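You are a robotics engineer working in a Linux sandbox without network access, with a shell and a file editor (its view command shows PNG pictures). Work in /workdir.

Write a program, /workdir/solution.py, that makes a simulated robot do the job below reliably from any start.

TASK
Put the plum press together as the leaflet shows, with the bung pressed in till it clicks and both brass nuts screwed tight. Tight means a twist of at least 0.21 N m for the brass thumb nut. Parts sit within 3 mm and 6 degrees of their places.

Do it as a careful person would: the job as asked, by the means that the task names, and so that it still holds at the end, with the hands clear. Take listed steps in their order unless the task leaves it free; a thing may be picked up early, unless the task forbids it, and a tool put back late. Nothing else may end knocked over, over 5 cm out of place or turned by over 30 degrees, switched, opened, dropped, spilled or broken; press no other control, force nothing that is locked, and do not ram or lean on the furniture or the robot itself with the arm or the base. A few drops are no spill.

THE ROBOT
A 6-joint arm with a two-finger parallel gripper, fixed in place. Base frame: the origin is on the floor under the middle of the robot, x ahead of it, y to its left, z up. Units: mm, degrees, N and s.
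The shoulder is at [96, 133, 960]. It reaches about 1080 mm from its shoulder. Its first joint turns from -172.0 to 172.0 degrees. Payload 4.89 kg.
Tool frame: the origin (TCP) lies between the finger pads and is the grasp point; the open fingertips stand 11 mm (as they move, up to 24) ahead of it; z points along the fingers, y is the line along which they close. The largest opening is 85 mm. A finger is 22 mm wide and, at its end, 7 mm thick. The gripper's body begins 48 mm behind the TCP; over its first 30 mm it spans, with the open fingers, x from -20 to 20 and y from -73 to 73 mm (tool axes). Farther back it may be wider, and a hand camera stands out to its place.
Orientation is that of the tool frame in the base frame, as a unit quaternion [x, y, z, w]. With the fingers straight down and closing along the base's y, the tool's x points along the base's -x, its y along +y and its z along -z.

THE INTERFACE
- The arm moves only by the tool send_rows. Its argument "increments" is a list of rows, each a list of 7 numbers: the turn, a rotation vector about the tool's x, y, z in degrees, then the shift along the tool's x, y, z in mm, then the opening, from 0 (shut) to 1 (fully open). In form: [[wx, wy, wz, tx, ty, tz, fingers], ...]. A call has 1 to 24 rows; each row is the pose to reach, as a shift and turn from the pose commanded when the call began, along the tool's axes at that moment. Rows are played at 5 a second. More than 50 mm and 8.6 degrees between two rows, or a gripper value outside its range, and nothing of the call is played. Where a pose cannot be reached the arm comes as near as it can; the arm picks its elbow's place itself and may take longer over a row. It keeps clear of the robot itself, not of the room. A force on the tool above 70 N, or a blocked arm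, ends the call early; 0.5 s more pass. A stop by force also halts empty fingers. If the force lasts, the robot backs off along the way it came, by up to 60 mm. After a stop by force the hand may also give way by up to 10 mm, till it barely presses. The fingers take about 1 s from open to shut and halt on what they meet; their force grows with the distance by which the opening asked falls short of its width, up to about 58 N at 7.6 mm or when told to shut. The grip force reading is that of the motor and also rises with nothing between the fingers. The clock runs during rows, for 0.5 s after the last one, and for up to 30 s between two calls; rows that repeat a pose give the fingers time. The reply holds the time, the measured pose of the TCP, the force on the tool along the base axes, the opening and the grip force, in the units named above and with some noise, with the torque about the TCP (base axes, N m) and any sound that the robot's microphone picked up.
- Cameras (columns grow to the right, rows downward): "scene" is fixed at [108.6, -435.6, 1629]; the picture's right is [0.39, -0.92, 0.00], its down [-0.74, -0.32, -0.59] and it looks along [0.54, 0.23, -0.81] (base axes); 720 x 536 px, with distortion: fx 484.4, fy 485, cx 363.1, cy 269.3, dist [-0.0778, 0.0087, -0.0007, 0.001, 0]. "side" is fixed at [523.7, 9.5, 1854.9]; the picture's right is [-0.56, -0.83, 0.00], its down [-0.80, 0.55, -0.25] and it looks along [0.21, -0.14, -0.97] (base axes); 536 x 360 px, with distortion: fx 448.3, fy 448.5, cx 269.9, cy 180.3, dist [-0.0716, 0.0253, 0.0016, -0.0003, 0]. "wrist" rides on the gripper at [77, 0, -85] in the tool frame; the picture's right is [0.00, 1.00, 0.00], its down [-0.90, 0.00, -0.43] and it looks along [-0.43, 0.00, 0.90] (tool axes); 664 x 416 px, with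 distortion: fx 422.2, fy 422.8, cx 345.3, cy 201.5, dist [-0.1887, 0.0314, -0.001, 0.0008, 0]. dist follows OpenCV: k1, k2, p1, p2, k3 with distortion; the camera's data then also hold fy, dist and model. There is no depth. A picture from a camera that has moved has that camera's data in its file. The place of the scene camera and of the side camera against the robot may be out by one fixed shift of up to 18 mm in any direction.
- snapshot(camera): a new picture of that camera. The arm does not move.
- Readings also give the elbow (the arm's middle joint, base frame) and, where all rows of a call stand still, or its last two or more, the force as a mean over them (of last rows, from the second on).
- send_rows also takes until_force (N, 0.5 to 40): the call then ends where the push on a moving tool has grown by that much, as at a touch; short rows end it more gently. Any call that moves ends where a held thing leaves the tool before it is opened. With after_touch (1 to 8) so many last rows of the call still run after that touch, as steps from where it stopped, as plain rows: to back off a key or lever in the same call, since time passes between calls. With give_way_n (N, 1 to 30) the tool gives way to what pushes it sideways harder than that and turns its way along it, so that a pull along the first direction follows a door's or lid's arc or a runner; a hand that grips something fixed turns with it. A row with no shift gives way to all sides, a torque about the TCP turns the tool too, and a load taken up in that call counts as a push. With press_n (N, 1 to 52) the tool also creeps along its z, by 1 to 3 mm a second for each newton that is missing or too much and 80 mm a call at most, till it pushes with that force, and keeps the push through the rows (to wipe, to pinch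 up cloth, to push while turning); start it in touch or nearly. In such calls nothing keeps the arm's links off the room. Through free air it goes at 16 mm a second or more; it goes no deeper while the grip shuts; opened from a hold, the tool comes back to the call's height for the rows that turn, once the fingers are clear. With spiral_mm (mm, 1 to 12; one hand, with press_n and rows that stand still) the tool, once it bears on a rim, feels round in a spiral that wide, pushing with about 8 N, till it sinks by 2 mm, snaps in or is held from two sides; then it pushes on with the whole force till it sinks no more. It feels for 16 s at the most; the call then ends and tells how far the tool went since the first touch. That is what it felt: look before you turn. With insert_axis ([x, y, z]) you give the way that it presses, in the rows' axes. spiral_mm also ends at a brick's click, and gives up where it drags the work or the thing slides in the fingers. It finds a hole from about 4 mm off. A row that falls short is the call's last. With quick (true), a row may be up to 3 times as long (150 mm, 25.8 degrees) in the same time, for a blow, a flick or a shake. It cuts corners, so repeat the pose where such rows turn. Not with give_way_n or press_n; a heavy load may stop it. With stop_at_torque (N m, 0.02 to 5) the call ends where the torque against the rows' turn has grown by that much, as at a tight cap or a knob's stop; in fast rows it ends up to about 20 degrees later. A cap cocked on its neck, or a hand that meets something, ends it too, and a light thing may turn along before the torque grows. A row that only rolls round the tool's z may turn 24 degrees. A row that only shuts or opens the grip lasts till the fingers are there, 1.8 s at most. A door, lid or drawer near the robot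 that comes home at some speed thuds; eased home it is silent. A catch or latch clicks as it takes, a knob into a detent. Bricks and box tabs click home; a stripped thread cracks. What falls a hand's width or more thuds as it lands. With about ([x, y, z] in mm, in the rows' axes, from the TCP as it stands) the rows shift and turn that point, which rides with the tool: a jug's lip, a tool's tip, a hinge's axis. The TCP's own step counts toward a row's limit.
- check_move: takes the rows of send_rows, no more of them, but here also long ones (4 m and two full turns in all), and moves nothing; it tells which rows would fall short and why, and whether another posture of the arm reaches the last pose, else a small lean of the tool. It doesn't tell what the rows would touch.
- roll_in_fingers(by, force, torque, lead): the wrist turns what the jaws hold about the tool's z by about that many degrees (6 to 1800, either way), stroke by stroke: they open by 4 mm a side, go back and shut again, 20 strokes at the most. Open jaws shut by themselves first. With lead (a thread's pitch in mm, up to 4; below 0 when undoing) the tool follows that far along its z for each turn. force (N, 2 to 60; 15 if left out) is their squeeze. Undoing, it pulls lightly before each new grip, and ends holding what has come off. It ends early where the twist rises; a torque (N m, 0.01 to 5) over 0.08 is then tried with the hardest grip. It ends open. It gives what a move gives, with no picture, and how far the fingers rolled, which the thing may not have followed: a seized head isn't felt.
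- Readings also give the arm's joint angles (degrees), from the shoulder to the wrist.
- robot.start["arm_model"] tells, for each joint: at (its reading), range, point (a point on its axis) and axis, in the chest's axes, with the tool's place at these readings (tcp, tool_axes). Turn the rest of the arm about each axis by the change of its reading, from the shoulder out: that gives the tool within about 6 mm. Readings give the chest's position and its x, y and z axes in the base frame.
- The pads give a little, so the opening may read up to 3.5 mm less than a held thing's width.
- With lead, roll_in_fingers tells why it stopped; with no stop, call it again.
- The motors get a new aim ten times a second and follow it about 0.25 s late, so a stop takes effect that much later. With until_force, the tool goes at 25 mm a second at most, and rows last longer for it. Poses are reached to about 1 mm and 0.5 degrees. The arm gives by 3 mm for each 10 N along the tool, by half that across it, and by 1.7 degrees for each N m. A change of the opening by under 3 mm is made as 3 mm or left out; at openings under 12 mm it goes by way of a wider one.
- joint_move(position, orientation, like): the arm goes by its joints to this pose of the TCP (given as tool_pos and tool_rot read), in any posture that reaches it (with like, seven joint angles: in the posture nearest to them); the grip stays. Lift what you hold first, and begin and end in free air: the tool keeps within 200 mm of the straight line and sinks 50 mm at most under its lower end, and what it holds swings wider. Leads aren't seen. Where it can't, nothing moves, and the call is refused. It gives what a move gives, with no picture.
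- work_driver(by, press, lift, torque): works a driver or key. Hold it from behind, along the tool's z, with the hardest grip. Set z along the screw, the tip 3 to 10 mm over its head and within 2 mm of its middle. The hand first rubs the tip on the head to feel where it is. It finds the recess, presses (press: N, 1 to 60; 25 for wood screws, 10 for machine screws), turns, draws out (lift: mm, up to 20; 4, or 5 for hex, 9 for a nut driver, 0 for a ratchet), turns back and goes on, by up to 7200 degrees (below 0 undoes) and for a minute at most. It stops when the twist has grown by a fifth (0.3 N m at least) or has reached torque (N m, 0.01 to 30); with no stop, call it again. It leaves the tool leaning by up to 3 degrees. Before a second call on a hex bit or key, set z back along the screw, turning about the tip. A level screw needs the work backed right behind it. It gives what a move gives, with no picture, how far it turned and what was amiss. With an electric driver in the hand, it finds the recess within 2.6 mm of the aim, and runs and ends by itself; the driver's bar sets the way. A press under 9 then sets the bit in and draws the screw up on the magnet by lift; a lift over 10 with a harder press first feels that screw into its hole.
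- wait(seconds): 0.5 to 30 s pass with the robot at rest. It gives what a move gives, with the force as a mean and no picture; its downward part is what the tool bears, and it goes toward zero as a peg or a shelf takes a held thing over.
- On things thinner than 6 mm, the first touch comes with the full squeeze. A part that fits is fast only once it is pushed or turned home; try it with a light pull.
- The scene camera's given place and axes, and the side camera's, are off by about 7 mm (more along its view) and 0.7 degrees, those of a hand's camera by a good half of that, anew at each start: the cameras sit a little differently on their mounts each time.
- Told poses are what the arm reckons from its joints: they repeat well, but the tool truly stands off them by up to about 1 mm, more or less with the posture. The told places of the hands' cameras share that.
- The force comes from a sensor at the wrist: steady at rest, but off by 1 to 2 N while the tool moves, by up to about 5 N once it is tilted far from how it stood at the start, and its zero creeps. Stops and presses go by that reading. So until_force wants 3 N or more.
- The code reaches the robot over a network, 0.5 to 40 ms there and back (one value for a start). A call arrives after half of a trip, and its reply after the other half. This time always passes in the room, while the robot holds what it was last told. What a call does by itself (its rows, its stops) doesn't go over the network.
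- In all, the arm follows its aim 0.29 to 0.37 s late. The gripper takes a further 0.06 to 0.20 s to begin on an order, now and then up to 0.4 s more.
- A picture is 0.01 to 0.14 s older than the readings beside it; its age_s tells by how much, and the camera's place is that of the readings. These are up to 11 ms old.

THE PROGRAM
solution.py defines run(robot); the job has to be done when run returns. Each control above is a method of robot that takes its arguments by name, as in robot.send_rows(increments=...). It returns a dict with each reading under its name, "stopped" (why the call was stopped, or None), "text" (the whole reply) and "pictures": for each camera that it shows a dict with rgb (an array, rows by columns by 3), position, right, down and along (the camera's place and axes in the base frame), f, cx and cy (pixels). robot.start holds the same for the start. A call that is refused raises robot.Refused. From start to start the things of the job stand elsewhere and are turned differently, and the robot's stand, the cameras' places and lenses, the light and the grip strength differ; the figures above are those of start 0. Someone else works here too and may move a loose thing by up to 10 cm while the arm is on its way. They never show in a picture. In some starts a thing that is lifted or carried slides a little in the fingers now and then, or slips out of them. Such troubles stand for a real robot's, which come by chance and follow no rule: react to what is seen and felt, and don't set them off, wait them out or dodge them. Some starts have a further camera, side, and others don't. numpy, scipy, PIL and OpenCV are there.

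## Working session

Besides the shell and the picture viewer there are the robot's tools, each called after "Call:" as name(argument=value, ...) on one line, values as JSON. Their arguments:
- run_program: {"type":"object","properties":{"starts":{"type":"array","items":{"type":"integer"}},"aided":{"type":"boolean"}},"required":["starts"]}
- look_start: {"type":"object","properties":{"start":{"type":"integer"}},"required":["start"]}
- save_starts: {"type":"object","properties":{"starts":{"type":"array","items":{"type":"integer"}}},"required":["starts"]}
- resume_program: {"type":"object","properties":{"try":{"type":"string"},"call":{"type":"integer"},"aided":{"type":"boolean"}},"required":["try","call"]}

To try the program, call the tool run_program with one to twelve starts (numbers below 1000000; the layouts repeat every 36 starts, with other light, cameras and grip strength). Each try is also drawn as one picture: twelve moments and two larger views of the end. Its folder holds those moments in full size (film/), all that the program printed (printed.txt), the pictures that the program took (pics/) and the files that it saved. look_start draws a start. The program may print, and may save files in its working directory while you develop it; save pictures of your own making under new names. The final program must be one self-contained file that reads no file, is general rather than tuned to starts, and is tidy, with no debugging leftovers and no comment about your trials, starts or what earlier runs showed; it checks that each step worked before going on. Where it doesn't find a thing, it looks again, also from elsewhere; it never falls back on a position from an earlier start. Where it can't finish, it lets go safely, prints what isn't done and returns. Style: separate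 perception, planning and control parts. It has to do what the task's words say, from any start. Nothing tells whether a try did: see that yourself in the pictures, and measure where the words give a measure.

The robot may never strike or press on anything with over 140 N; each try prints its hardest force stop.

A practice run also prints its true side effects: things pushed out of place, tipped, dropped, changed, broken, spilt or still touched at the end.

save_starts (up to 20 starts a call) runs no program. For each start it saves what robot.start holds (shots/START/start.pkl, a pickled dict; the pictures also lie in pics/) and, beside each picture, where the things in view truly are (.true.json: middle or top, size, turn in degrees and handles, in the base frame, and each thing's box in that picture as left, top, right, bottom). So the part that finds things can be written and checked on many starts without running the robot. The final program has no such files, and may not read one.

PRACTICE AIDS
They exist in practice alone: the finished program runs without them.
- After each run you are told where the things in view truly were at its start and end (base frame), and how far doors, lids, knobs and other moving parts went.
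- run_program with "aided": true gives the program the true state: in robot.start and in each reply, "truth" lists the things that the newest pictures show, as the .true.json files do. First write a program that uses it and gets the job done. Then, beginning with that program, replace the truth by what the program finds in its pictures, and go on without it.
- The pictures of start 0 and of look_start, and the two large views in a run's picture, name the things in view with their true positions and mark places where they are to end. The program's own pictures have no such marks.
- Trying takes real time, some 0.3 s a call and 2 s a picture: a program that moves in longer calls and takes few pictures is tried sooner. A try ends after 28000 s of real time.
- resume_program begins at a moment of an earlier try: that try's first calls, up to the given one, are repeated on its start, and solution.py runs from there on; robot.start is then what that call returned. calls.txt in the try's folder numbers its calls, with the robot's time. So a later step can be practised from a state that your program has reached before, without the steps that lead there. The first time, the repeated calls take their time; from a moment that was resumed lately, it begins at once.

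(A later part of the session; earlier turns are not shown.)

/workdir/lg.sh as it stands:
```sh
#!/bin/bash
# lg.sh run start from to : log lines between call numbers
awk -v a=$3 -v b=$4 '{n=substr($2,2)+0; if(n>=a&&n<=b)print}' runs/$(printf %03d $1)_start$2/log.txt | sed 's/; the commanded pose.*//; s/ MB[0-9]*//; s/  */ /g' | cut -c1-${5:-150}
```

Call:
run_program(starts=[1546,37147,489431,326002,424650,905255,197843,513384,316083,286981], aided=true)

```text
start 1546: the program ran to its end; ended at 1068 s after 547 calls; force stops 1, the hardest at 70 N; side effects: none; picture: runs/034_start1546/film.png
truly, at the start (base frame, mm): plum press pan middle [697.0, -215.0, 823.0], turned -45.0 degrees; press stave middle [820.0, 43.0, 786.0], turned -135.0 degrees; press stave middle [781.0, 4.0, 786.0], turned -135.0 degrees; press stave middle [856.0, 7.0, 786.0], turned -135.0 degrees; press stave middle [817.0, -31.0, 786.0], turned -135.0 degrees; press stave middle [891.0, -28.0, 786.0], turned -135.0 degrees; press stave middle [852.0, -67.0, 786.0], turned -135.0 degrees; press stave middle [926.0, -63.0, 786.0], turned -135.0 degrees; press stave middle [887.0, -102.0, 786.0], turned -135.0 degrees; press stave middle [962.0, -99.0, 786.0], turned -135.0 degrees; press stave middle [923.0, -138.0, 786.0], turned -135.0 degrees; press hoop middle [1060.0, -3.0, 763.0], turned -133.0 degrees; press piston middle [1013.0, 127.0, 792.0], turned 107.0 degrees; press yoke middle [545.0, -431.0, 812.0], turned -135.0 degrees; press handle middle [522.0, -366.0, 764.0], turned 49.0 degrees; brass thumb nut middle [587.0, -116.0, 748.0], turned -156.0 degrees
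truly, at the end (base frame, mm): plum press pan middle [697.0, -215.0, 823.0], turned -45.0 degrees; press stave middle [757.0, -195.0, 800.0], turned 99.0 degrees; press stave middle [744.0, -169.0, 800.0], turned 135.0 degrees; press stave middle [751.0, -224.0, 800.0], turned -117.0 degrees; press stave middle [718.0, -156.0, 800.0], turned 171.0 degrees; press stave middle [731.0, -244.0, 800.0], turned -153.0 degrees; press stave middle [689.0, -160.0, 800.0], turned -153.0 degrees; press stave middle [703.0, -248.0, 800.0], turned 171.0 degrees; press stave middle [669.0, -180.0, 800.0], turned 63.0 degrees; press stave middle [677.0, -235.0, 800.0], turned 135.0 degrees; press stave middle [664.0, -209.0, 800.0], turned 98.0 degrees; press hoop middle [710.0, -202.0, 837.0], turned 116.0 degrees; press piston middle [710.0, -202.0, 799.0], turned 76.0 degrees; press yoke middle [710.0, -202.0, 903.0], turned -45.0 degrees; press handle middle [710.0, -202.0, 947.0], turned 135.0 degrees; brass thumb nut middle [647.0, -138.0, 899.0], turned 173.0 degrees
END 1068.0 #547 CPU 187 MB312 fitted 17

start 37147: the program ran to its end; ended at 1021 s after 525 calls; force stops 0; side effects: none; picture: runs/034_start37147/film.png
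truly, at the start (base frame, mm): plum press pan middle [762.0, -272.0, 823.0], turned 134.0 degrees; press stave middle [785.0, 7.0, 786.0], turned -135.0 degrees; press stave middle [746.0, -32.0, 786.0], turned -135.0 degrees; press stave middle [820.0, -28.0, 786.0], turned -135.0 degrees; press stave middle [781.0, -67.0, 786.0], turned -135.0 degrees; press stave middle [856.0, -64.0, 786.0], turned -135.0 degrees; press stave middle [817.0, -103.0, 786.0], turned -135.0 degrees; press stave middle [891.0, -99.0, 786.0], turned -135.0 degrees; press stave middle [852.0, -138.0, 786.0], turned -135.0 degrees; press stave middle [926.0, -134.0, 786.0], turned -135.0 degrees; press stave middle [887.0, -173.0, 786.0], turned -135.0 degrees; press hoop middle [1015.0, -39.0, 764.0], turned -94.0 degrees; press piston middle [906.0, 108.0, 797.0], turned -105.0 degrees; press yoke middle [550.0, -454.0, 812.0], turned -123.0 degrees; press handle middle [523.0, -404.0, 764.0], turned -132.0 degrees; brass thumb nut middle [506.0, -292.0, 764.0], turned -150.0 degrees
truly, at the end (base frame, mm): plum press pan middle [762.0, -272.0, 823.0], turned 133.0 degrees; press stave middle [783.0, -253.0, 800.0], turned 133.0 degrees; press stave middle [757.0, -238.0, 800.0], turned 169.0 degrees; press stave middle [795.0, -278.0, 800.0], turned 97.0 degrees; press stave middle [728.0, -242.0, 800.0], turned -155.0 degrees; press stave middle [790.0, -307.0, 800.0], turned 61.0 degrees; press stave middle [707.0, -262.0, 800.0], turned 61.0 degrees; press stave middle [740.0, -330.0, 800.0], turned 169.0 degrees; press stave middle [769.0, -327.0, 800.0], turned -154.0 degrees; press stave middle [714.0, -317.0, 800.0], turned 133.0 degrees; press stave middle [702.0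, -290.0, 800.0], turned 97.0 degrees; press hoop middle [749.0, -285.0, 837.0], turned -110.0 degrees; press piston middle [748.0, -284.0, 799.0], turned -125.0 degrees; press yoke middle [748.0, -285.0, 903.0], turned -47.0 degrees; press handle middle [749.0, -285.0, 947.0], turned -46.0 degrees; brass thumb nut middle [687.0, -219.0, 899.0], turned 179.0 degrees
END 1020.9 #525 CPU 142 MB313 fitted 17

start 489431: the program ran to its end; ended at 1190 s after 588 calls; force stops 0; side effects: none; picture: runs/034_start489431/film.png
truly, at the start (base frame, mm): plum press pan middle [723.0, -220.0, 823.0], turned 132.0 degrees; press stave middle [827.0, 34.0, 786.0], turned -139.0 degrees; press stave middle [785.0, -1.0, 786.0], turned -139.0 degrees; press stave middle [860.0, -3.0, 786.0], turned -139.0 degrees; press stave middle [818.0, -39.0, 786.0], turned -139.0 degrees; press stave middle [892.0, -41.0, 786.0], turned -139.0 degrees; press stave middle [851.0, -77.0, 786.0], turned -139.0 degrees; press stave middle [925.0, -79.0, 786.0], turned -139.0 degrees; press stave middle [883.0, -115.0, 786.0], turned -139.0 degrees; press stave middle [958.0, -117.0, 786.0], turned -139.0 degrees; press stave middle [916.0, -153.0, 786.0], turned -139.0 degrees; press hoop middle [1074.0, 6.0, 763.0], turned 176.0 degrees; press piston middle [944.0, 159.0, 797.0], turned -4.0 degrees; press yoke middle [544.0, -431.0, 812.0], turned -135.0 degrees; press handle middle [634.0, -417.0, 752.0], turned -137.0 degrees; brass thumb nut middle [414.0, -325.0, 764.0], turned -9.0 degrees
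truly, at the end (base frame, mm): plum press pan middle [723.0, -220.0, 823.0], turned 132.0 degrees; press stave middle [756.0, -227.0, 800.0], turned 96.0 degrees; press stave middle [719.0, -186.0, 800.0], turned 168.0 degrees; press stave middle [750.0, -256.0, 800.0], turned -120.0 degrees; press stave middle [745.0, -201.0, 800.0], turned 131.0 degrees; press stave middle [728.0, -275.0, 800.0], turned 24.0 degrees; press stave middle [690.0, -189.0, 800.0], turned -157.0 degrees; press stave middle [699.0, -278.0, 800.0], turned 167.0 degrees; press stave middle [669.0, -208.0, 800.0], turned 60.0 degrees; press stave middle [675.0, -263.0, 800.0], turned 132.0 degrees; press stave middle [662.0, -236.0, 800.0], turned 96.0 degrees; press hoop middle [709.0, -232.0, 837.0], turned 173.0 degrees; press piston middle [709.0, -232.0, 799.0], turned -18.0 degrees; press yoke middle [709.0, -232.0, 903.0], turned -48.0 degrees; press handle middle [709.0, -232.0, 947.0], turned -48.0 degrees; brass thumb nut middle [649.0, -165.0, 899.0], turned -2.0 degrees
#81 bung has slipped out.
#105 bung is caught.
#207 arm was stopped: stopped in row 7: held thing left tool.
END 1189.7 #588 CPU 308 MB313 fitted 17

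start 326002: the program ran to its end; ended at 1260 s after 606 calls; force stops 0; side effects: none; picture: runs/034_start326002/film.png
truly, at the start (base frame, mm): plum press pan middle [712.0, -387.0, 823.0], turned 41.0 degrees; press stave middle [810.0, -78.0, 786.0], turned -139.0 degrees; press stave middle [769.0, -114.0, 786.0], turned -139.0 degrees; press stave middle [843.0, -115.0, 786.0], turned -139.0 degrees; press stave middle [802.0, -151.0, 786.0], turned -139.0 degrees; press stave middle [876.0, -153.0, 786.0], turned -139.0 degrees; press stave middle [835.0, -189.0, 786.0], turned -139.0 degrees; press stave middle [909.0, -191.0, 786.0], turned -139.0 degrees; press stave middle [868.0, -227.0, 786.0], turned -139.0 degrees; press stave middle [942.0, -228.0, 786.0], turned -139.0 degrees; press stave middle [900.0, -265.0, 786.0], turned -139.0 degrees; press hoop middle [1058.0, -130.0, 761.0], turned 109.0 degrees; press piston middle [910.0, -70.0, 797.0], turned 114.0 degrees; press yoke middle [545.0, -573.0, 812.0], turned -135.0 degrees; press handle middle [492.0, -520.0, 764.0], turned -135.0 degrees; brass thumb nut middle [572.0, -269.0, 748.0], turned 158.0 degrees
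truly, at the end (base frame, mm): plum press pan middle [712.0, -387.0, 823.0], turned 42.0 degrees; press stave middle [744.0, -355.0, 800.0], turned 114.0 degrees; press stave middle [724.0, -333.0, 800.0], turned 150.0 degrees; press stave middle [747.0, -383.0, 800.0], turned 78.0 degrees; press stave middle [669.0, -338.0, 800.0], turned -138.0 degrees; press stave middle [705.0, -420.0, 800.0], turned -174.0 degrees; press stave middle [731.0, -409.0, 800.0], turned -139.0 degrees; press stave middle [696.0, -327.0, 800.0], turned -174.0 degrees; press stave middle [677.0, -413.0, 800.0], turned 150.0 degrees; press stave middle [658.0, -392.0, 800.0], turned 114.0 degrees; press stave middle [654.0, -363.0, 800.0], turned 78.0 degrees; press hoop middle [701.0, -374.0, 837.0], turned 70.0 degrees; press piston middle [700.0, -373.0, 799.0], turned 96.0 degrees; press yoke middle [701.0, -373.0, 903.0], turned -138.0 degrees; press handle middle [701.0, -374.0, 947.0], turned -138.0 degrees; brass thumb nut middle [633.0, -433.0, 899.0], turned 135.0 degrees
#164 arm was stopped: stopped in row 15: held thing left tool.
#185 fingers missed stave.
#567 arm was stopped: stopped in row 9: held thing left tool.
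END 1260.1 #606 CPU 265 MB311 fitted 17

start 424650: the program ran to its end; ended at 970 s after 510 calls; force stops 0; side effects: none; picture: runs/034_start424650/film.png
truly, at the start (base frame, mm): plum press pan middle [575.0, -285.0, 823.0], turned -132.0 degrees; press stave middle [673.0, -27.0, 786.0], turned -135.0 degrees; press stave middle [634.0, -65.0, 786.0], turned -135.0 degrees; press stave middle [708.0, -62.0, 786.0], turned -135.0 degrees; press stave middle [669.0, -101.0, 786.0], turned -135.0 degrees; press stave middle [743.0, -98.0, 786.0], turned -135.0 degrees; press stave middle [704.0, -136.0, 786.0], turned -135.0 degrees; press stave middle [778.0, -133.0, 786.0], turned -135.0 degrees; press stave middle [739.0, -172.0, 786.0], turned -135.0 degrees; press stave middle [813.0, -169.0, 786.0], turned -135.0 degrees; press stave middle [774.0, -208.0, 786.0], turned -135.0 degrees; press hoop middle [863.0, -32.0, 764.0], turned 113.0 degrees; press piston middle [823.0, 107.0, 790.0], turned 47.0 degrees; press yoke middle [411.0, -503.0, 812.0], turned -131.0 degrees; press handle middle [355.0, -454.0, 764.0], turned -131.0 degrees; brass thumb nut middle [379.0, -301.0, 752.0], turned 18.0 degrees
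truly, at the end (base frame, mm): plum press pan middle [575.0, -285.0, 823.0], turned -132.0 degrees; press stave middle [579.0, -251.0, 800.0], turned -170.0 degrees; press stave middle [608.0, -254.0, 800.0], turned 155.0 degrees; press stave middle [635.0, -302.0, 800.0], turned 83.0 degrees; press stave middle [630.0, -274.0, 800.0], turned 119.0 degrees; press stave middle [623.0, -329.0, 800.0], turned 47.0 degrees; press stave middle [554.0, -265.0, 800.0], turned 47.0 degrees; press stave middle [569.0, -340.0, 800.0], turned 155.0 degrees; press stave middle [598.0, -343.0, 800.0], turned -169.0 degrees; press stave middle [548.0, -320.0, 800.0], turned 119.0 degrees; press stave middle [541.0, -292.0, 800.0], turned 83.0 degrees; press hoop middle [589.0, -297.0, 837.0], turned 65.0 degrees; press piston middle [589.0, -297.0, 799.0], turned -26.0 degrees; press yoke middle [588.0, -297.0, 903.0], turned -132.0 degrees; press handle middle [588.0, -297.0, 947.0], turned -132.0 degrees; brass thumb nut middle [649.0, -230.0, 899.0], turned 116.0 degrees
END  969.6 #510 CPU 148 MB313 fitted 17

start 905255: the program ran to its end; ended at 1138 s after 567 calls; force stops 1, the hardest at 70 N; side effects: none; picture: runs/034_start905255/film.png
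truly, at the start (base frame, mm): plum press pan middle [720.0, -297.0, 823.0], turned 57.0 degrees; press stave middle [767.0, -1.0, 786.0], turned -128.0 degrees; press stave middle [733.0, -44.0, 786.0], turned -128.0 degrees; press stave middle [806.0, -31.0, 786.0], turned -128.0 degrees; press stave middle [772.0, -75.0, 786.0], turned -128.0 degrees; press stave middle [846.0, -62.0, 786.0], turned -128.0 degrees; press stave middle [812.0, -106.0, 786.0], turned -128.0 degrees; press stave middle [885.0, -93.0, 786.0], turned -128.0 degrees; press stave middle [851.0, -136.0, 786.0], turned -128.0 degrees; press stave middle [924.0, -124.0, 786.0], turned -128.0 degrees; press stave middle [891.0, -167.0, 786.0], turned -128.0 degrees; press hoop middle [1035.0, -17.0, 760.0], turned 27.0 degrees; press piston middle [892.0, 36.0, 797.0], turned 28.0 degrees; press yoke middle [509.0, -467.0, 812.0], turned -135.0 degrees; press handle middle [456.0, -414.0, 764.0], turned -135.0 degrees; brass thumb nut middle [509.0, -274.0, 753.0], turned -41.0 degrees
truly, at the end (base frame, mm): plum press pan middle [720.0, -297.0, 823.0], turned 57.0 degrees; press stave middle [742.0, -258.0, 800.0], turned 129.0 degrees; press stave middle [717.0, -242.0, 800.0], turned 165.0 degrees; press stave middle [752.0, -284.0, 800.0], turned 93.0 degrees; press stave middle [688.0, -243.0, 800.0], turned -159.0 degrees; press stave middle [745.0, -313.0, 800.0], turned 57.0 degrees; press stave middle [665.0, -262.0, 800.0], turned 57.0 degrees; press stave middle [693.0, -333.0, 800.0], turned 164.0 degrees; press stave middle [722.0, -331.0, 800.0], turned -159.0 degrees; press stave middle [658.0, -290.0, 800.0], turned -87.0 degrees; press stave middle [669.0, -317.0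, 800.0], turned 129.0 degrees; press hoop middle [705.0, -288.0, 837.0], turned -25.0 degrees; press piston middle [704.0, -287.0, 799.0], turned -4.0 degrees; press yoke middle [705.0, -287.0, 903.0], turned -123.0 degrees; press handle middle [705.0, -288.0, 947.0], turned -123.0 degrees; brass thumb nut middle [754.0, -211.0, 899.0], turned 48.0 degrees
#136 stave is not where it was.
END 1138.4 #567 CPU 224 MB313 fitted 17

start 197843: the program ran to its end; ended at 1094 s after 559 calls; force stops 0; side effects: none; picture: runs/034_start197843/film.png
truly, at the start (base frame, mm): plum press pan middle [639.0, -280.0, 823.0], turned -8.0 degrees; press stave middle [719.0, 12.0, 786.0], turned -135.0 degrees; press stave middle [680.0, -27.0, 786.0], turned -135.0 degrees; press stave middle [754.0, -24.0, 786.0], turned -135.0 degrees; press stave middle [715.0, -63.0, 786.0], turned -135.0 degrees; press stave middle [790.0, -59.0, 786.0], turned -135.0 degrees; press stave middle [751.0, -98.0, 786.0], turned -135.0 degrees; press stave middle [825.0, -95.0, 786.0], turned -135.0 degrees; press stave middle [786.0, -133.0, 786.0], turned -135.0 degrees; press stave middle [860.0, -130.0, 786.0], turned -135.0 degrees; press stave middle [821.0, -169.0, 786.0], turned -135.0 degrees; press hoop middle [939.0, -54.0, 764.0], turned 74.0 degrees; press piston middle [846.0, 79.0, 797.0], turned -75.0 degrees; press yoke middle [438.0, -467.0, 812.0], turned -135.0 degrees; press handle middle [485.0, -487.0, 748.0], turned -133.0 degrees; brass thumb nut middle [489.0, -158.0, 748.0], turned 55.0 degrees
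truly, at the end (base frame, mm): plum press pan middle [639.0, -280.0, 823.0], turned -8.0 degrees; press stave middle [687.0, -254.0, 800.0], turned 100.0 degrees; press stave middle [648.0, -216.0, 800.0], turned 174.0 degrees; press stave middle [619.0, -221.0, 800.0], turned -153.0 degrees; press stave middle [674.0, -229.0, 800.0], turned 136.0 degrees; press stave middle [599.0, -242.0, 800.0], turned 64.0 degrees; press stave middle [684.0, -283.0, 800.0], turned 64.0 degrees; press stave middle [635.0, -309.0, 800.0], turned 171.0 degrees; press stave middle [663.0, -304.0, 800.0], turned -153.0 degrees; press stave middle [608.0, -296.0, 800.0], turned 135.0 degrees; press stave middle [595.0, -271.0, 800.0], turned 99.0 degrees; press hoop middle [642.0, -264.0, 837.0], turned 43.0 degrees; press piston middle [641.0, -264.0, 799.0], turned -114.0 degrees; press yoke middle [641.0, -262.0, 903.0], turned 172.0 degrees; press handle middle [641.0, -263.0, 947.0], turned -8.0 degrees; brass thumb nut middle [730.0, -275.0, 899.0], turned 49.0 degrees
#519 arm was stopped: stopped in row 7: held thing left tool.
END 1094.1 #559 CPU 159 MB314 fitted 17

start 513384: the program ran to its end; ended at 969 s after 512 calls; force stops 0; side effects: none; picture: runs/034_start513384/film.png
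truly, at the start (base frame, mm): plum press pan middle [755.0, -175.0, 823.0], turned -123.0 degrees; press stave middle [822.0, 124.0, 786.0], turned -138.0 degrees; press stave middle [781.0, 87.0, 786.0], turned -138.0 degrees; press stave middle [855.0, 87.0, 786.0], turned -138.0 degrees; press stave middle [814.0, 50.0, 786.0], turned -138.0 degrees; press stave middle [889.0, 49.0, 786.0], turned -138.0 degrees; press stave middle [848.0, 13.0, 786.0], turned -138.0 degrees; press stave middle [922.0, 12.0, 786.0], turned -138.0 degrees; press stave middle [881.0, -25.0, 786.0], turned -138.0 degrees; press stave middle [955.0, -25.0, 786.0], turned -138.0 degrees; press stave middle [914.0, -62.0, 786.0], turned -138.0 degrees; press hoop middle [1062.0, 123.0, 764.0], turned 132.0 degrees; press piston middle [890.0, 182.0, 797.0], turned -139.0 degrees; press yoke middle [545.0, -360.0, 812.0], turned -135.0 degrees; press handle middle [563.0, -420.0, 748.0], turned 51.0 degrees; brass thumb nut middle [472.0, -164.0, 748.0], turned 49.0 degrees
truly, at the end (base frame, mm): plum press pan middle [755.0, -175.0, 823.0], turned -123.0 degrees; press stave middle [806.0, -155.0, 800.0], turned 129.0 degrees; press stave middle [781.0, -139.0, 800.0], turned 165.0 degrees; press stave middle [809.0, -210.0, 800.0], turned -123.0 degrees; press stave middle [753.0, -141.0, 800.0], turned -159.0 degrees; press stave middle [787.0, -228.0, 800.0], turned -159.0 degrees; press stave middle [817.0, -182.0, 800.0], turned 93.0 degrees; press stave middle [723.0, -187.0, 800.0], turned 93.0 degrees; press stave middle [730.0, -159.0, 800.0], turned -123.0 degrees; press stave middle [733.0, -214.0, 800.0], turned 129.0 degrees; press stave middle [758.0, -230.0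, 800.0], turned 165.0 degrees; press hoop middle [770.0, -184.0, 837.0], turned 102.0 degrees; press piston middle [770.0, -185.0, 799.0], turned -172.0 degrees; press yoke middle [770.0, -185.0, 903.0], turned -123.0 degrees; press handle middle [770.0, -185.0, 947.0], turned -123.0 degrees; brass thumb nut middle [721.0, -260.0, 899.0], turned 54.0 degrees
#70 fingers missed bung.
END  969.1 #512 CPU 156 MB314 fitted 17

start 316083: the program ran to its end; ended at 964 s after 483 calls; force stops 0; side effects: none; picture: runs/034_start316083/film.png
truly, at the start (base frame, mm): plum press pan middle [710.0, -290.0, 823.0], turned -151.0 degrees; press stave middle [785.0, 7.0, 786.0], turned -135.0 degrees; press stave middle [746.0, -32.0, 786.0], turned -135.0 degrees; press stave middle [820.0, -28.0, 786.0], turned -135.0 degrees; press stave middle [781.0, -67.0, 786.0], turned -135.0 degrees; press stave middle [856.0, -64.0, 786.0], turned -135.0 degrees; press stave middle [817.0, -103.0, 786.0], turned -135.0 degrees; press stave middle [891.0, -99.0, 786.0], turned -135.0 degrees; press stave middle [852.0, -138.0, 786.0], turned -135.0 degrees; press stave middle [926.0, -134.0, 786.0], turned -135.0 degrees; press stave middle [887.0, -173.0, 786.0], turned -135.0 degrees; press hoop middle [1022.0, 7.0, 764.0], turned -100.0 degrees; press piston middle [885.0, 147.0, 797.0], turned -150.0 degrees; press yoke middle [509.0, -467.0, 812.0], turned -135.0 degrees; press handle middle [472.0, -424.0, 764.0], turned -119.0 degrees; brass thumb nut middle [526.0, -225.0, 748.0], turned -107.0 degrees
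truly, at the end (base frame, mm): plum press pan middle [710.0, -290.0, 823.0], turned -151.0 degrees; press stave middle [696.0, -264.0, 800.0], turned -151.0 degrees; press stave middle [724.0, -259.0, 800.0], turned 174.0 degrees; press stave middle [764.0, -297.0, 800.0], turned 101.0 degrees; press stave middle [750.0, -271.0, 800.0], turned 138.0 degrees; press stave middle [676.0, -285.0, 800.0], turned 65.0 degrees; press stave middle [761.0, -326.0, 800.0], turned 65.0 degrees; press stave middle [713.0, -352.0, 800.0], turned 173.0 degrees; press stave middle [741.0, -347.0, 800.0], turned -151.0 degrees; press stave middle [672.0, -314.0, 800.0], turned 101.0 degrees; press stave middle [686.0, -340.0, 800.0], turned 137.0 degrees; press hoop middle [718.0, -306.0, 837.0], turned -59.0 degrees; press piston middle [718.0, -306.0, 799.0], turned 175.0 degrees; press yoke middle [719.0, -305.0, 903.0], turned -152.0 degrees; press handle middle [718.0, -306.0, 947.0], turned 29.0 degrees; brass thumb nut middle [797.0, -262.0, 899.0], turned -115.0 degrees
#320 nut is not where it was.
END  963.7 #483 CPU 154 MB314 fitted 17

start 286981: the program ran to its end; ended at 1070 s after 570 calls; force stops 0; side effects: none; picture: runs/034_start286981/film.png
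truly, at the start (base frame, mm): plum press pan middle [687.0, -252.0, 823.0], turned -57.0 degrees; press stave middle [787.0, 9.0, 786.0], turned -135.0 degrees; press stave middle [748.0, -30.0, 786.0], turned -135.0 degrees; press stave middle [823.0, -26.0, 786.0], turned -135.0 degrees; press stave middle [784.0, -65.0, 786.0], turned -135.0 degrees; press stave middle [858.0, -61.0, 786.0], turned -135.0 degrees; press stave middle [819.0, -100.0, 786.0], turned -135.0 degrees; press stave middle [894.0, -96.0, 786.0], turned -135.0 degrees; press stave middle [855.0, -135.0, 786.0], turned -135.0 degrees; press stave middle [929.0, -131.0, 786.0], turned -135.0 degrees; press stave middle [890.0, -170.0, 786.0], turned -135.0 degrees; press hoop middle [1033.0, 16.0, 764.0], turned 78.0 degrees; press piston middle [912.0, 108.0, 797.0], turned 165.0 degrees; press yoke middle [504.0, -462.0, 812.0], turned -135.0 degrees; press handle middle [451.0, -409.0, 764.0], turned -135.0 degrees; brass thumb nut middle [489.0, -289.0, 764.0], turned -21.0 degrees
truly, at the end (base frame, mm): plum press pan middle [684.0, -247.0, 823.0], turned -54.0 degrees; press stave middle [736.0, -209.0, 800.0], turned 127.0 degrees; press stave middle [713.0, -191.0, 800.0], turned 162.0 degrees; press stave middle [745.0, -236.0, 800.0], turned 91.0 degrees; press stave middle [684.0, -191.0, 800.0], turned -160.0 degrees; press stave middle [660.0, -209.0, 800.0], turned -125.0 degrees; press stave middle [736.0, -264.0, 800.0], turned -126.0 degrees; press stave middle [684.0, -280.0, 800.0], turned 162.0 degrees; press stave middle [713.0, -281.0, 800.0], turned -162.0 degrees; press stave middle [660.0, -264.0, 800.0], turned 126.0 degrees; press stave middle [651.0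, -236.0, 800.0], turned 90.0 degrees; press hoop middle [699.0, -237.0, 837.0], turned 10.0 degrees; press piston middle [699.0, -237.0, 799.0], turned 141.0 degrees; press yoke middle [698.0, -236.0, 903.0], turned -53.0 degrees; press handle middle [698.0, -236.0, 947.0], turned -53.0 degrees; brass thumb nut middle [751.0, -309.0, 899.0], turned -57.0 degrees
#435 nut is caught.
#452 nut is caught.
#474 nut has slid in fingers, or pan has moved.
END 1070.2 #570 CPU 167 MB315 fitted 17
```

```bash
cd /workdir; for s in 1546 37147 489431 326002 424650 905255 197843 513384 316083 286981; do echo -n "$s: "; awk '/PLAN stave/{exit} /press|snap|70 N|PRINT/' runs/034_start$s/log.txt | sed -E "s/.*press ([0-9]+) +(\{[^}]*\})? *\[ *\S+ +\S+ +(\S+)\].*/\1\2:\3/; s/.*snap.*/SNAP/; s/.*PRINT.*/SETBACK/; s/'rows': 3, 'spiral_mm'//" | tr '\n' ' ' | cut -c1-220; echo; done; grep -h -B3 -A1 "70 N\|above" runs/034_start{1546,905255}/log.txt | cut -c1-170; echo; ./lg.sh 34 489431 66 125 150 | grep -v " pan v"
```

```text
1546:  265.5 #104   press 10  [ 626.3 -278.4  805. ] F [-4.2 -0.7 11.6] w 15.6 20:804.9 10{: 6}:803.4 10:802.5  282.3 #108   press 20  [ 626.6 -272.9  800. ] F [-5.3  1.  19.1] w 15.6 20:816.8  298.2 #117   press 30  [ 641.7 -

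37147:  254.7 #103   press 10  [ 809.2 -203.   806. ] F [-3.3  1.  10.4] w 15.6 20:805.8 10{: 6}:803.9 10:803.6  268.2 #107   press 20  [ 808.8 -204.7  801. ] F [-7.6  1.3 20.1] w 15.6 20:817.2 30:816.5 38:815.7 SNAP  286.8 #11

489431: SETBACK SETBACK 10:801.1 20:800.3 20:815.6 SNAP 30:811.5 

326002: 10:805.8 20:805.7 10{: 6}:801.1  274.4 #107   press 10  [ 756.3 -437.9  801. ] F [-1.1  3.2  9.9] w 15.6 20:799.9 20:816.1 SNAP 30:812.2 

424650: 10{: 3}:802.4 10:802.3 20:801.3 20:815.5 SNAP 30:811.7 

905255:  307.1 #118   press 10  [ 772.5 -332.7  805. ] F [-0.4  0.3  9.9] w 15.6 20:804.9 10{: 6}:802.7 10:802.3 20:799.9 20:816.8 SNAP 30:812.2 

197843: 10:806.5 20:806.4 10{: 6}:804.5  233.4 #82   press 10  [ 625.4 -355.6  804. ] F [-0.7  0.8  9.5] w 15.9 20:801.1 20:817.2 30:816.2 SNAP 38:811.8 

513384: SETBACK 10:805.8 20:805.6 10{: 6}:804.1 10:803.7 20:800.8 20:817.3 30:816.6 38:815.9 SNAP 45:811.7 

316083: 10{: 3}:806.3 10:805.9 20:803.5 20:817.3 30:816.3 SNAP  255.7 #97   press 38  [ 671.8 -219.   812. ] F [-7.1  2.1 30.3] w 0.0 

286981: 10:807.8 20:807.8 10{: 6}:803.6 10:803.3 20:802.2 20:816.3 SNAP 30:811.6 

 296.5 #116   press 20  [ 641.4 -271.5  816.8] F [-2.1 -0.4 19.6] w 0.0
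 298.2 #117   press 30  [ 641.7 -272.   816. ] F [-4.   1.1 28.7] w 0.0
 299.9 #118   press 38  [ 642.3 -272.1  815.5] F [-3.8  1.2 39.3] w 0.0
 299.9 #119    ! stopped in row 3: the force on the tool passed its limit at 70 N (the readings are from after the stop); the c ['heard: snap']
 300.9 #119   press 45  [ 641.8 -272.5  811.8] F [-3.2  2.9  7.4] w 0.0
--
 330.2 #127   grip w 0.0 F [ 1.  -1.  -0.2]
 334.5 #129   touch [ 0.4 -0.2 11.6] F [ 0.6 -0.2  1.2]
 336.1 #130   press 20  [ 788.9 -340.   816.8] F [ 0.   0.1 19.9] w 0.0
 336.1 #131    ! stopped in row 5: the force on the tool passed its limit at 70 N (the readings are from after the stop); the c ['heard: snap']
 338.0 #131   press 30  [ 789.5 -340.3  812.2] F [-2.2  0.4  3.2] w 0.0

 209.4 #68 check bung v 68 0.67 n79 [0.1 0.4 0.1 0. 0. 0.2]
 214.5 #71 grip w 14.7 F [-1. -1.4 0.3]
 224.2 #75 held bung v 75 0.70 n65 [ 0.8 0.1 1.2 -0.2 0. 0.2] w14.4
 227.1 #78 held bung v 78 0.74 n64 [ 0.2 -0. -0.2 0.1 0. -0.2] w14.7
 229.8 #80 touch [-0.5 0.5 9.7] F [-3.3 0.9 -0.3]
 230.9 #81 PRINT Setback: the bung has slipped out.
 246.4 #89 cand bung v 84,86,89 (0.63 n156 784.2 -167.1 773.6 y-0 t10) (0.20 n188 784.7 -168.4 789.0 y180 t176) (0.11 n61 782.8 -165.5 757.9 y-49 t3) 
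 246.4 #89 CONFIRM bung True d999 None PHANTOM
 257.5 #95 PLAN bung [ 785. -167. 778.] t10 final [ 782. -167. 773.] w16 lean 0/10 acc 0.0/0.0 1s
 263.4 #98 check bung v 98 0.50 n64 [ 0.1 -0.1 0. 0. 0. 0.2]
 268.4 #101 grip w 16.0 F [-0.5 -1.8 -0.1]
 269.5 #102 touch [ 0.2 -0.2 -38.9] F [-0.7 1.7 0. ]
 272.5 #105 PRINT Setback: the bung is caught.
 280.9 #112 cand bung v 108,110,112 (0.66 n121 784.0 -167.0 774.6 y-16 t10) (0.24 n130 791.2 -167.9 775.8 y-180 t21) (0.14 n145 768.8 -167.7 774.9 y1 
 280.9 #112 CONFIRM bung True d999 None PHANTOM
 280.9 #112 PLAN bung [ 785. -167. 779.] t10 final [ 782. -167. 773.] w16 lean 10/10 acc 0.0/0.0 2s
 293.6 #116 check bung v 116 0.50 n68 [-0.4 -0.7 0. 0. 0. 0. ]
 298.4 #119 grip w 16.0 F [0.3 0.7 0.3]
 304.2 #122 held bung v 122 0.62 n45 [ 0.5 0. -0.9 -0.1 1.6 0. ] w16.0
 307.0 #125 held bung v 125 0.59 n44 [ 0.3 -0. -0.5 0.1 0.6 -0. ] w16.0
```

```bash
cd /workdir; ./lg.sh 34 286981 425 490 150; echo; ./lg.sh 34 513384 58 85 150 | grep -v " pan v"
```

```text
 815.9 #425 cand nut v 421,423,425 (0.35 n319 645.0 -163.7 911.1 y-173 t178) (0.22 n333 642.8 -163.3 912.2 y143 t148) (0.19 n315 642.5 -164.3 911.8 y-
 815.9 #425 cand nut v 421,423,425 (0.55 n225 645.2 -163.7 906.5 y143 t0) (0.34 n313 645.0 -163.8 911.1 y-180 t178) (0.17 n245 647.7 -165.3 914.0 y71 
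 815.9 #425 CONFIRM nut True d999 None PHANTOM
 815.9 #425 PLAN nut [ 645. -164. 907.] t0 final [ 652. -167. 907.] w28 lean 0/0 acc 0.0/0.0 1s
 826.3 #428 check nut v 428 0.55 n137 [ 0. 0.5 0.1 0. 0. -0.8]
 831.3 #431 grip w 28.0 F [ 0. -0.5 0.6]
 832.5 #432 touch [ -0.3 0.1 -39.7] F [-1.1 -0.2 0. ]
 835.4 #435 PRINT Setback: the nut is caught.
 843.2 #442 cand nut v 438,440,442 (0.52 n211 645.3 -163.4 906.2 y143 t1) (0.15 n224 641.4 -171.8 914.4 y0 t2) (0.14 n227 642.1 -168.0 913.0 y-113 t49
 843.2 #442 CONFIRM nut True d999 None PHANTOM
 843.2 #442 PLAN nut [ 645. -163. 906.] t1 final [ 652. -167. 907.] w28 lean 1/0 acc 0.0/0.0 1s
 850.1 #445 check nut v 445 0.59 n139 [-0.1 -0.1 0.1 0. -0. 0.3]
 855.1 #448 grip w 26.8 F [-0.8 0.2 0.2]
 856.2 #449 touch [ 0.6 -0.3 -39.7] F [-0.3 -0.5 1.3]
 859.1 #452 PRINT Setback: the nut is caught.
 867.8 #459 cand nut v 455,457,459 (0.43 n231 645.2 -164.1 906.7 y143 t5) (0.23 n339 645.4 -163.7 911.8 y180 t175) (0.22 n262 645.7 -163.6 911.4 y-160
 867.8 #459 cand nut v 455,457,459 (0.42 n236 645.3 -164.2 906.6 y143 t4) (0.15 n260 646.2 -164.5 908.6 y128 t53) (0.13 n217 647.5 -167.6 917.3 y-59 t
 867.8 #459 CONFIRM nut True d999 None PHANTOM
 867.8 #459 PLAN nut [ 645. -164. 907.] t4 final [ 652. -167. 907.] w28 lean 4/0 acc 0.0/0.0 1s
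 878.9 #462 check nut v 462 0.53 n139 [ 0.1 -0. 0. 0. -0.1 0.5]
 884.1 #465 grip w 26.8 F [-1.6 0.1 0.6]
 889.6 #468 held nut v 468 0.65 n115 [ 0.7 0.2 -0.4 0.3 2.7 0.2] w26.8
 889.6 #468 pan v 468 0.49 n741 [-3.7 5.4] 2.6
 897.9 #474 pan v 470,472,474 0.46 n1950 [-3.6 5.5] 2.5
 897.9 #474 PRINT Setback: the nut has slid in the fingers, or the pan has moved.
 897.9 #474 PLAN nut [ 651. -166. 948.] t3 final [ 645. -164. 907.] w27 lean 0/3 acc 0.0/0.0 1s
 904.0 #476 held nut v 476 0.69 n117 [ 0.5 0. -0.5 0. 0.5 -0. ] w26.8
 904.0 #476 pan v 476 0.49 n765 [-0.2 -0. ] 0.1
 906.9 #479 held nut v 479 0.67 n117 [ 0.1 -0. -0.1 0.2 0.3 -0.1] w26.8
 906.9 #479 pan v 479 0.49 n785 [-0.4 0.2] 0.1
 910.0 #481 touch [-0.3 0.7 4.5] F [-1.4 2.4 0.7]
 912.6 #484 check nut v 484 0.60 n140 [-0.5 0.6 1.7 -0.2 0.6 -0.2]

 159.9 #58 cand nut v 54,56,58 (0.76 n335 472.8 -163.8 748.1 y-80 t1) (0.19 n365 478.1 -158.6 753.8 y-134 t72) (0.17 n416 469.7 -168.3 759.4 y-102 t13
 159.9 #58 CONFIRM nut True d1 ([472.0, -164.0, 748.0], 0) 
 159.9 #58 cand bung v 22,24,26,28 (0.31 n135 379.9 -378.9 749.0 y-38 t94) (0.19 n126 380.9 -378.0 750.7 y138 t61) (0.23 n75 593.2 -384.3 750.1 y-134 
 180.1 #64 cand bung v 60,62,64 (0.44 n216 379.5 -378.8 749.2 y-28 t94) (0.23 n227 381.6 -378.5 752.1 y136 t73) (0.22 n217 365.8 -367.6 747.7 y-46 t84
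 180.1 #64 CONFIRM bung True d999 None PHANTOM
 180.1 #64 PLAN bung [ 375. -376. 749.] t95 rest [ 430. -364. 765.] w30 lean 5/4 acc 0.2/0.1 2s
 190.2 #67 check bung v 67 0.47 n106 [-0.3 -0.1 0. 0. 0. 0.7]
 193.6 #69 touch [0.4 0.5 8.2] F [0.2 0.6 1.1]
 194.4 #70 PRINT Setback: the fingers missed the bung.
 203.1 #77 cand bung v 73,75,77 (0.37 n234 379.6 -378.9 749.3 y17 t96) (0.26 n193 380.5 -378.2 752.2 y135 t74) (0.19 n214 365.5 -367.8 748.0 y-46 t84)
 203.1 #77 cand bung v 73,75,77 (0.38 n233 379.6 -378.9 749.3 y17 t96) (0.26 n190 380.5 -378.3 752.1 y139 t73) (0.16 n204 369.2 -364.8 752.5 y-48 t78)
 203.1 #77 CONFIRM bung True d999 None PHANTOM
 203.1 #77 PLAN bung [ 376. -376. 749.] t95 rest [ 431. -363. 765.] w30 lean 5/5 acc 0.2/0.1 3s
 214.1 #80 check bung v 80 0.38 n103 [ 0.3 0.3 0. 0. 0. -1.7]
 218.8 #83 grip w 28.8 F [1.1 0.7 1. ]
```

```bash
cd /workdir; ls; wc -l src/*.py; cat mk.sh
```

```text
base.py
dbg.py
ed.py
exp1.py
exp10.py
exp11.py
exp12.py
exp2.py
exp3.py
exp4.py
exp5.py
exp6.py
exp7.py
exp8.py
exp9.py
fit_fing.py
fit_pan.py
fit_parts.py
lg.sh
lib.py
mk.sh
mkres.py
pics
raw.py
rig.py
runs
rv.py
shapefit.py
shots
solution.py
src
start0
tmp
tools.py
    21 src/00_head.py
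   237 src/10_geometry.py
   155 src/20_models.py
   382 src/30_vision.py
   269 src/40_scene.py
    82 src/50_reach.py
   103 src/55_room.py
   350 src/60_grasps.py
   174 src/70_arm.py
   207 src/75_survey.py
   153 src/80_work.py
   221 src/85_steps.py
     9 src/90_main.py
  2363 total
#!/bin/bash
# ./mk.sh [extra.py]: debug build; ./mk.sh final: clean build
cd /workdir
join() { python - "$@" <<'PY'
import sys
print("\n\n\n".join(open(f).read().strip("\n") for f in sys.argv[1:]))
PY
}
if [ "$1" = final ]; then join src/*.py > solution.py; else join src/*.py dbg.py "$@" > solution.py; fi
python -m pyflakes solution.py 2>/dev/null | head; python -c "import ast;ast.parse(open('solution.py').read())"
```

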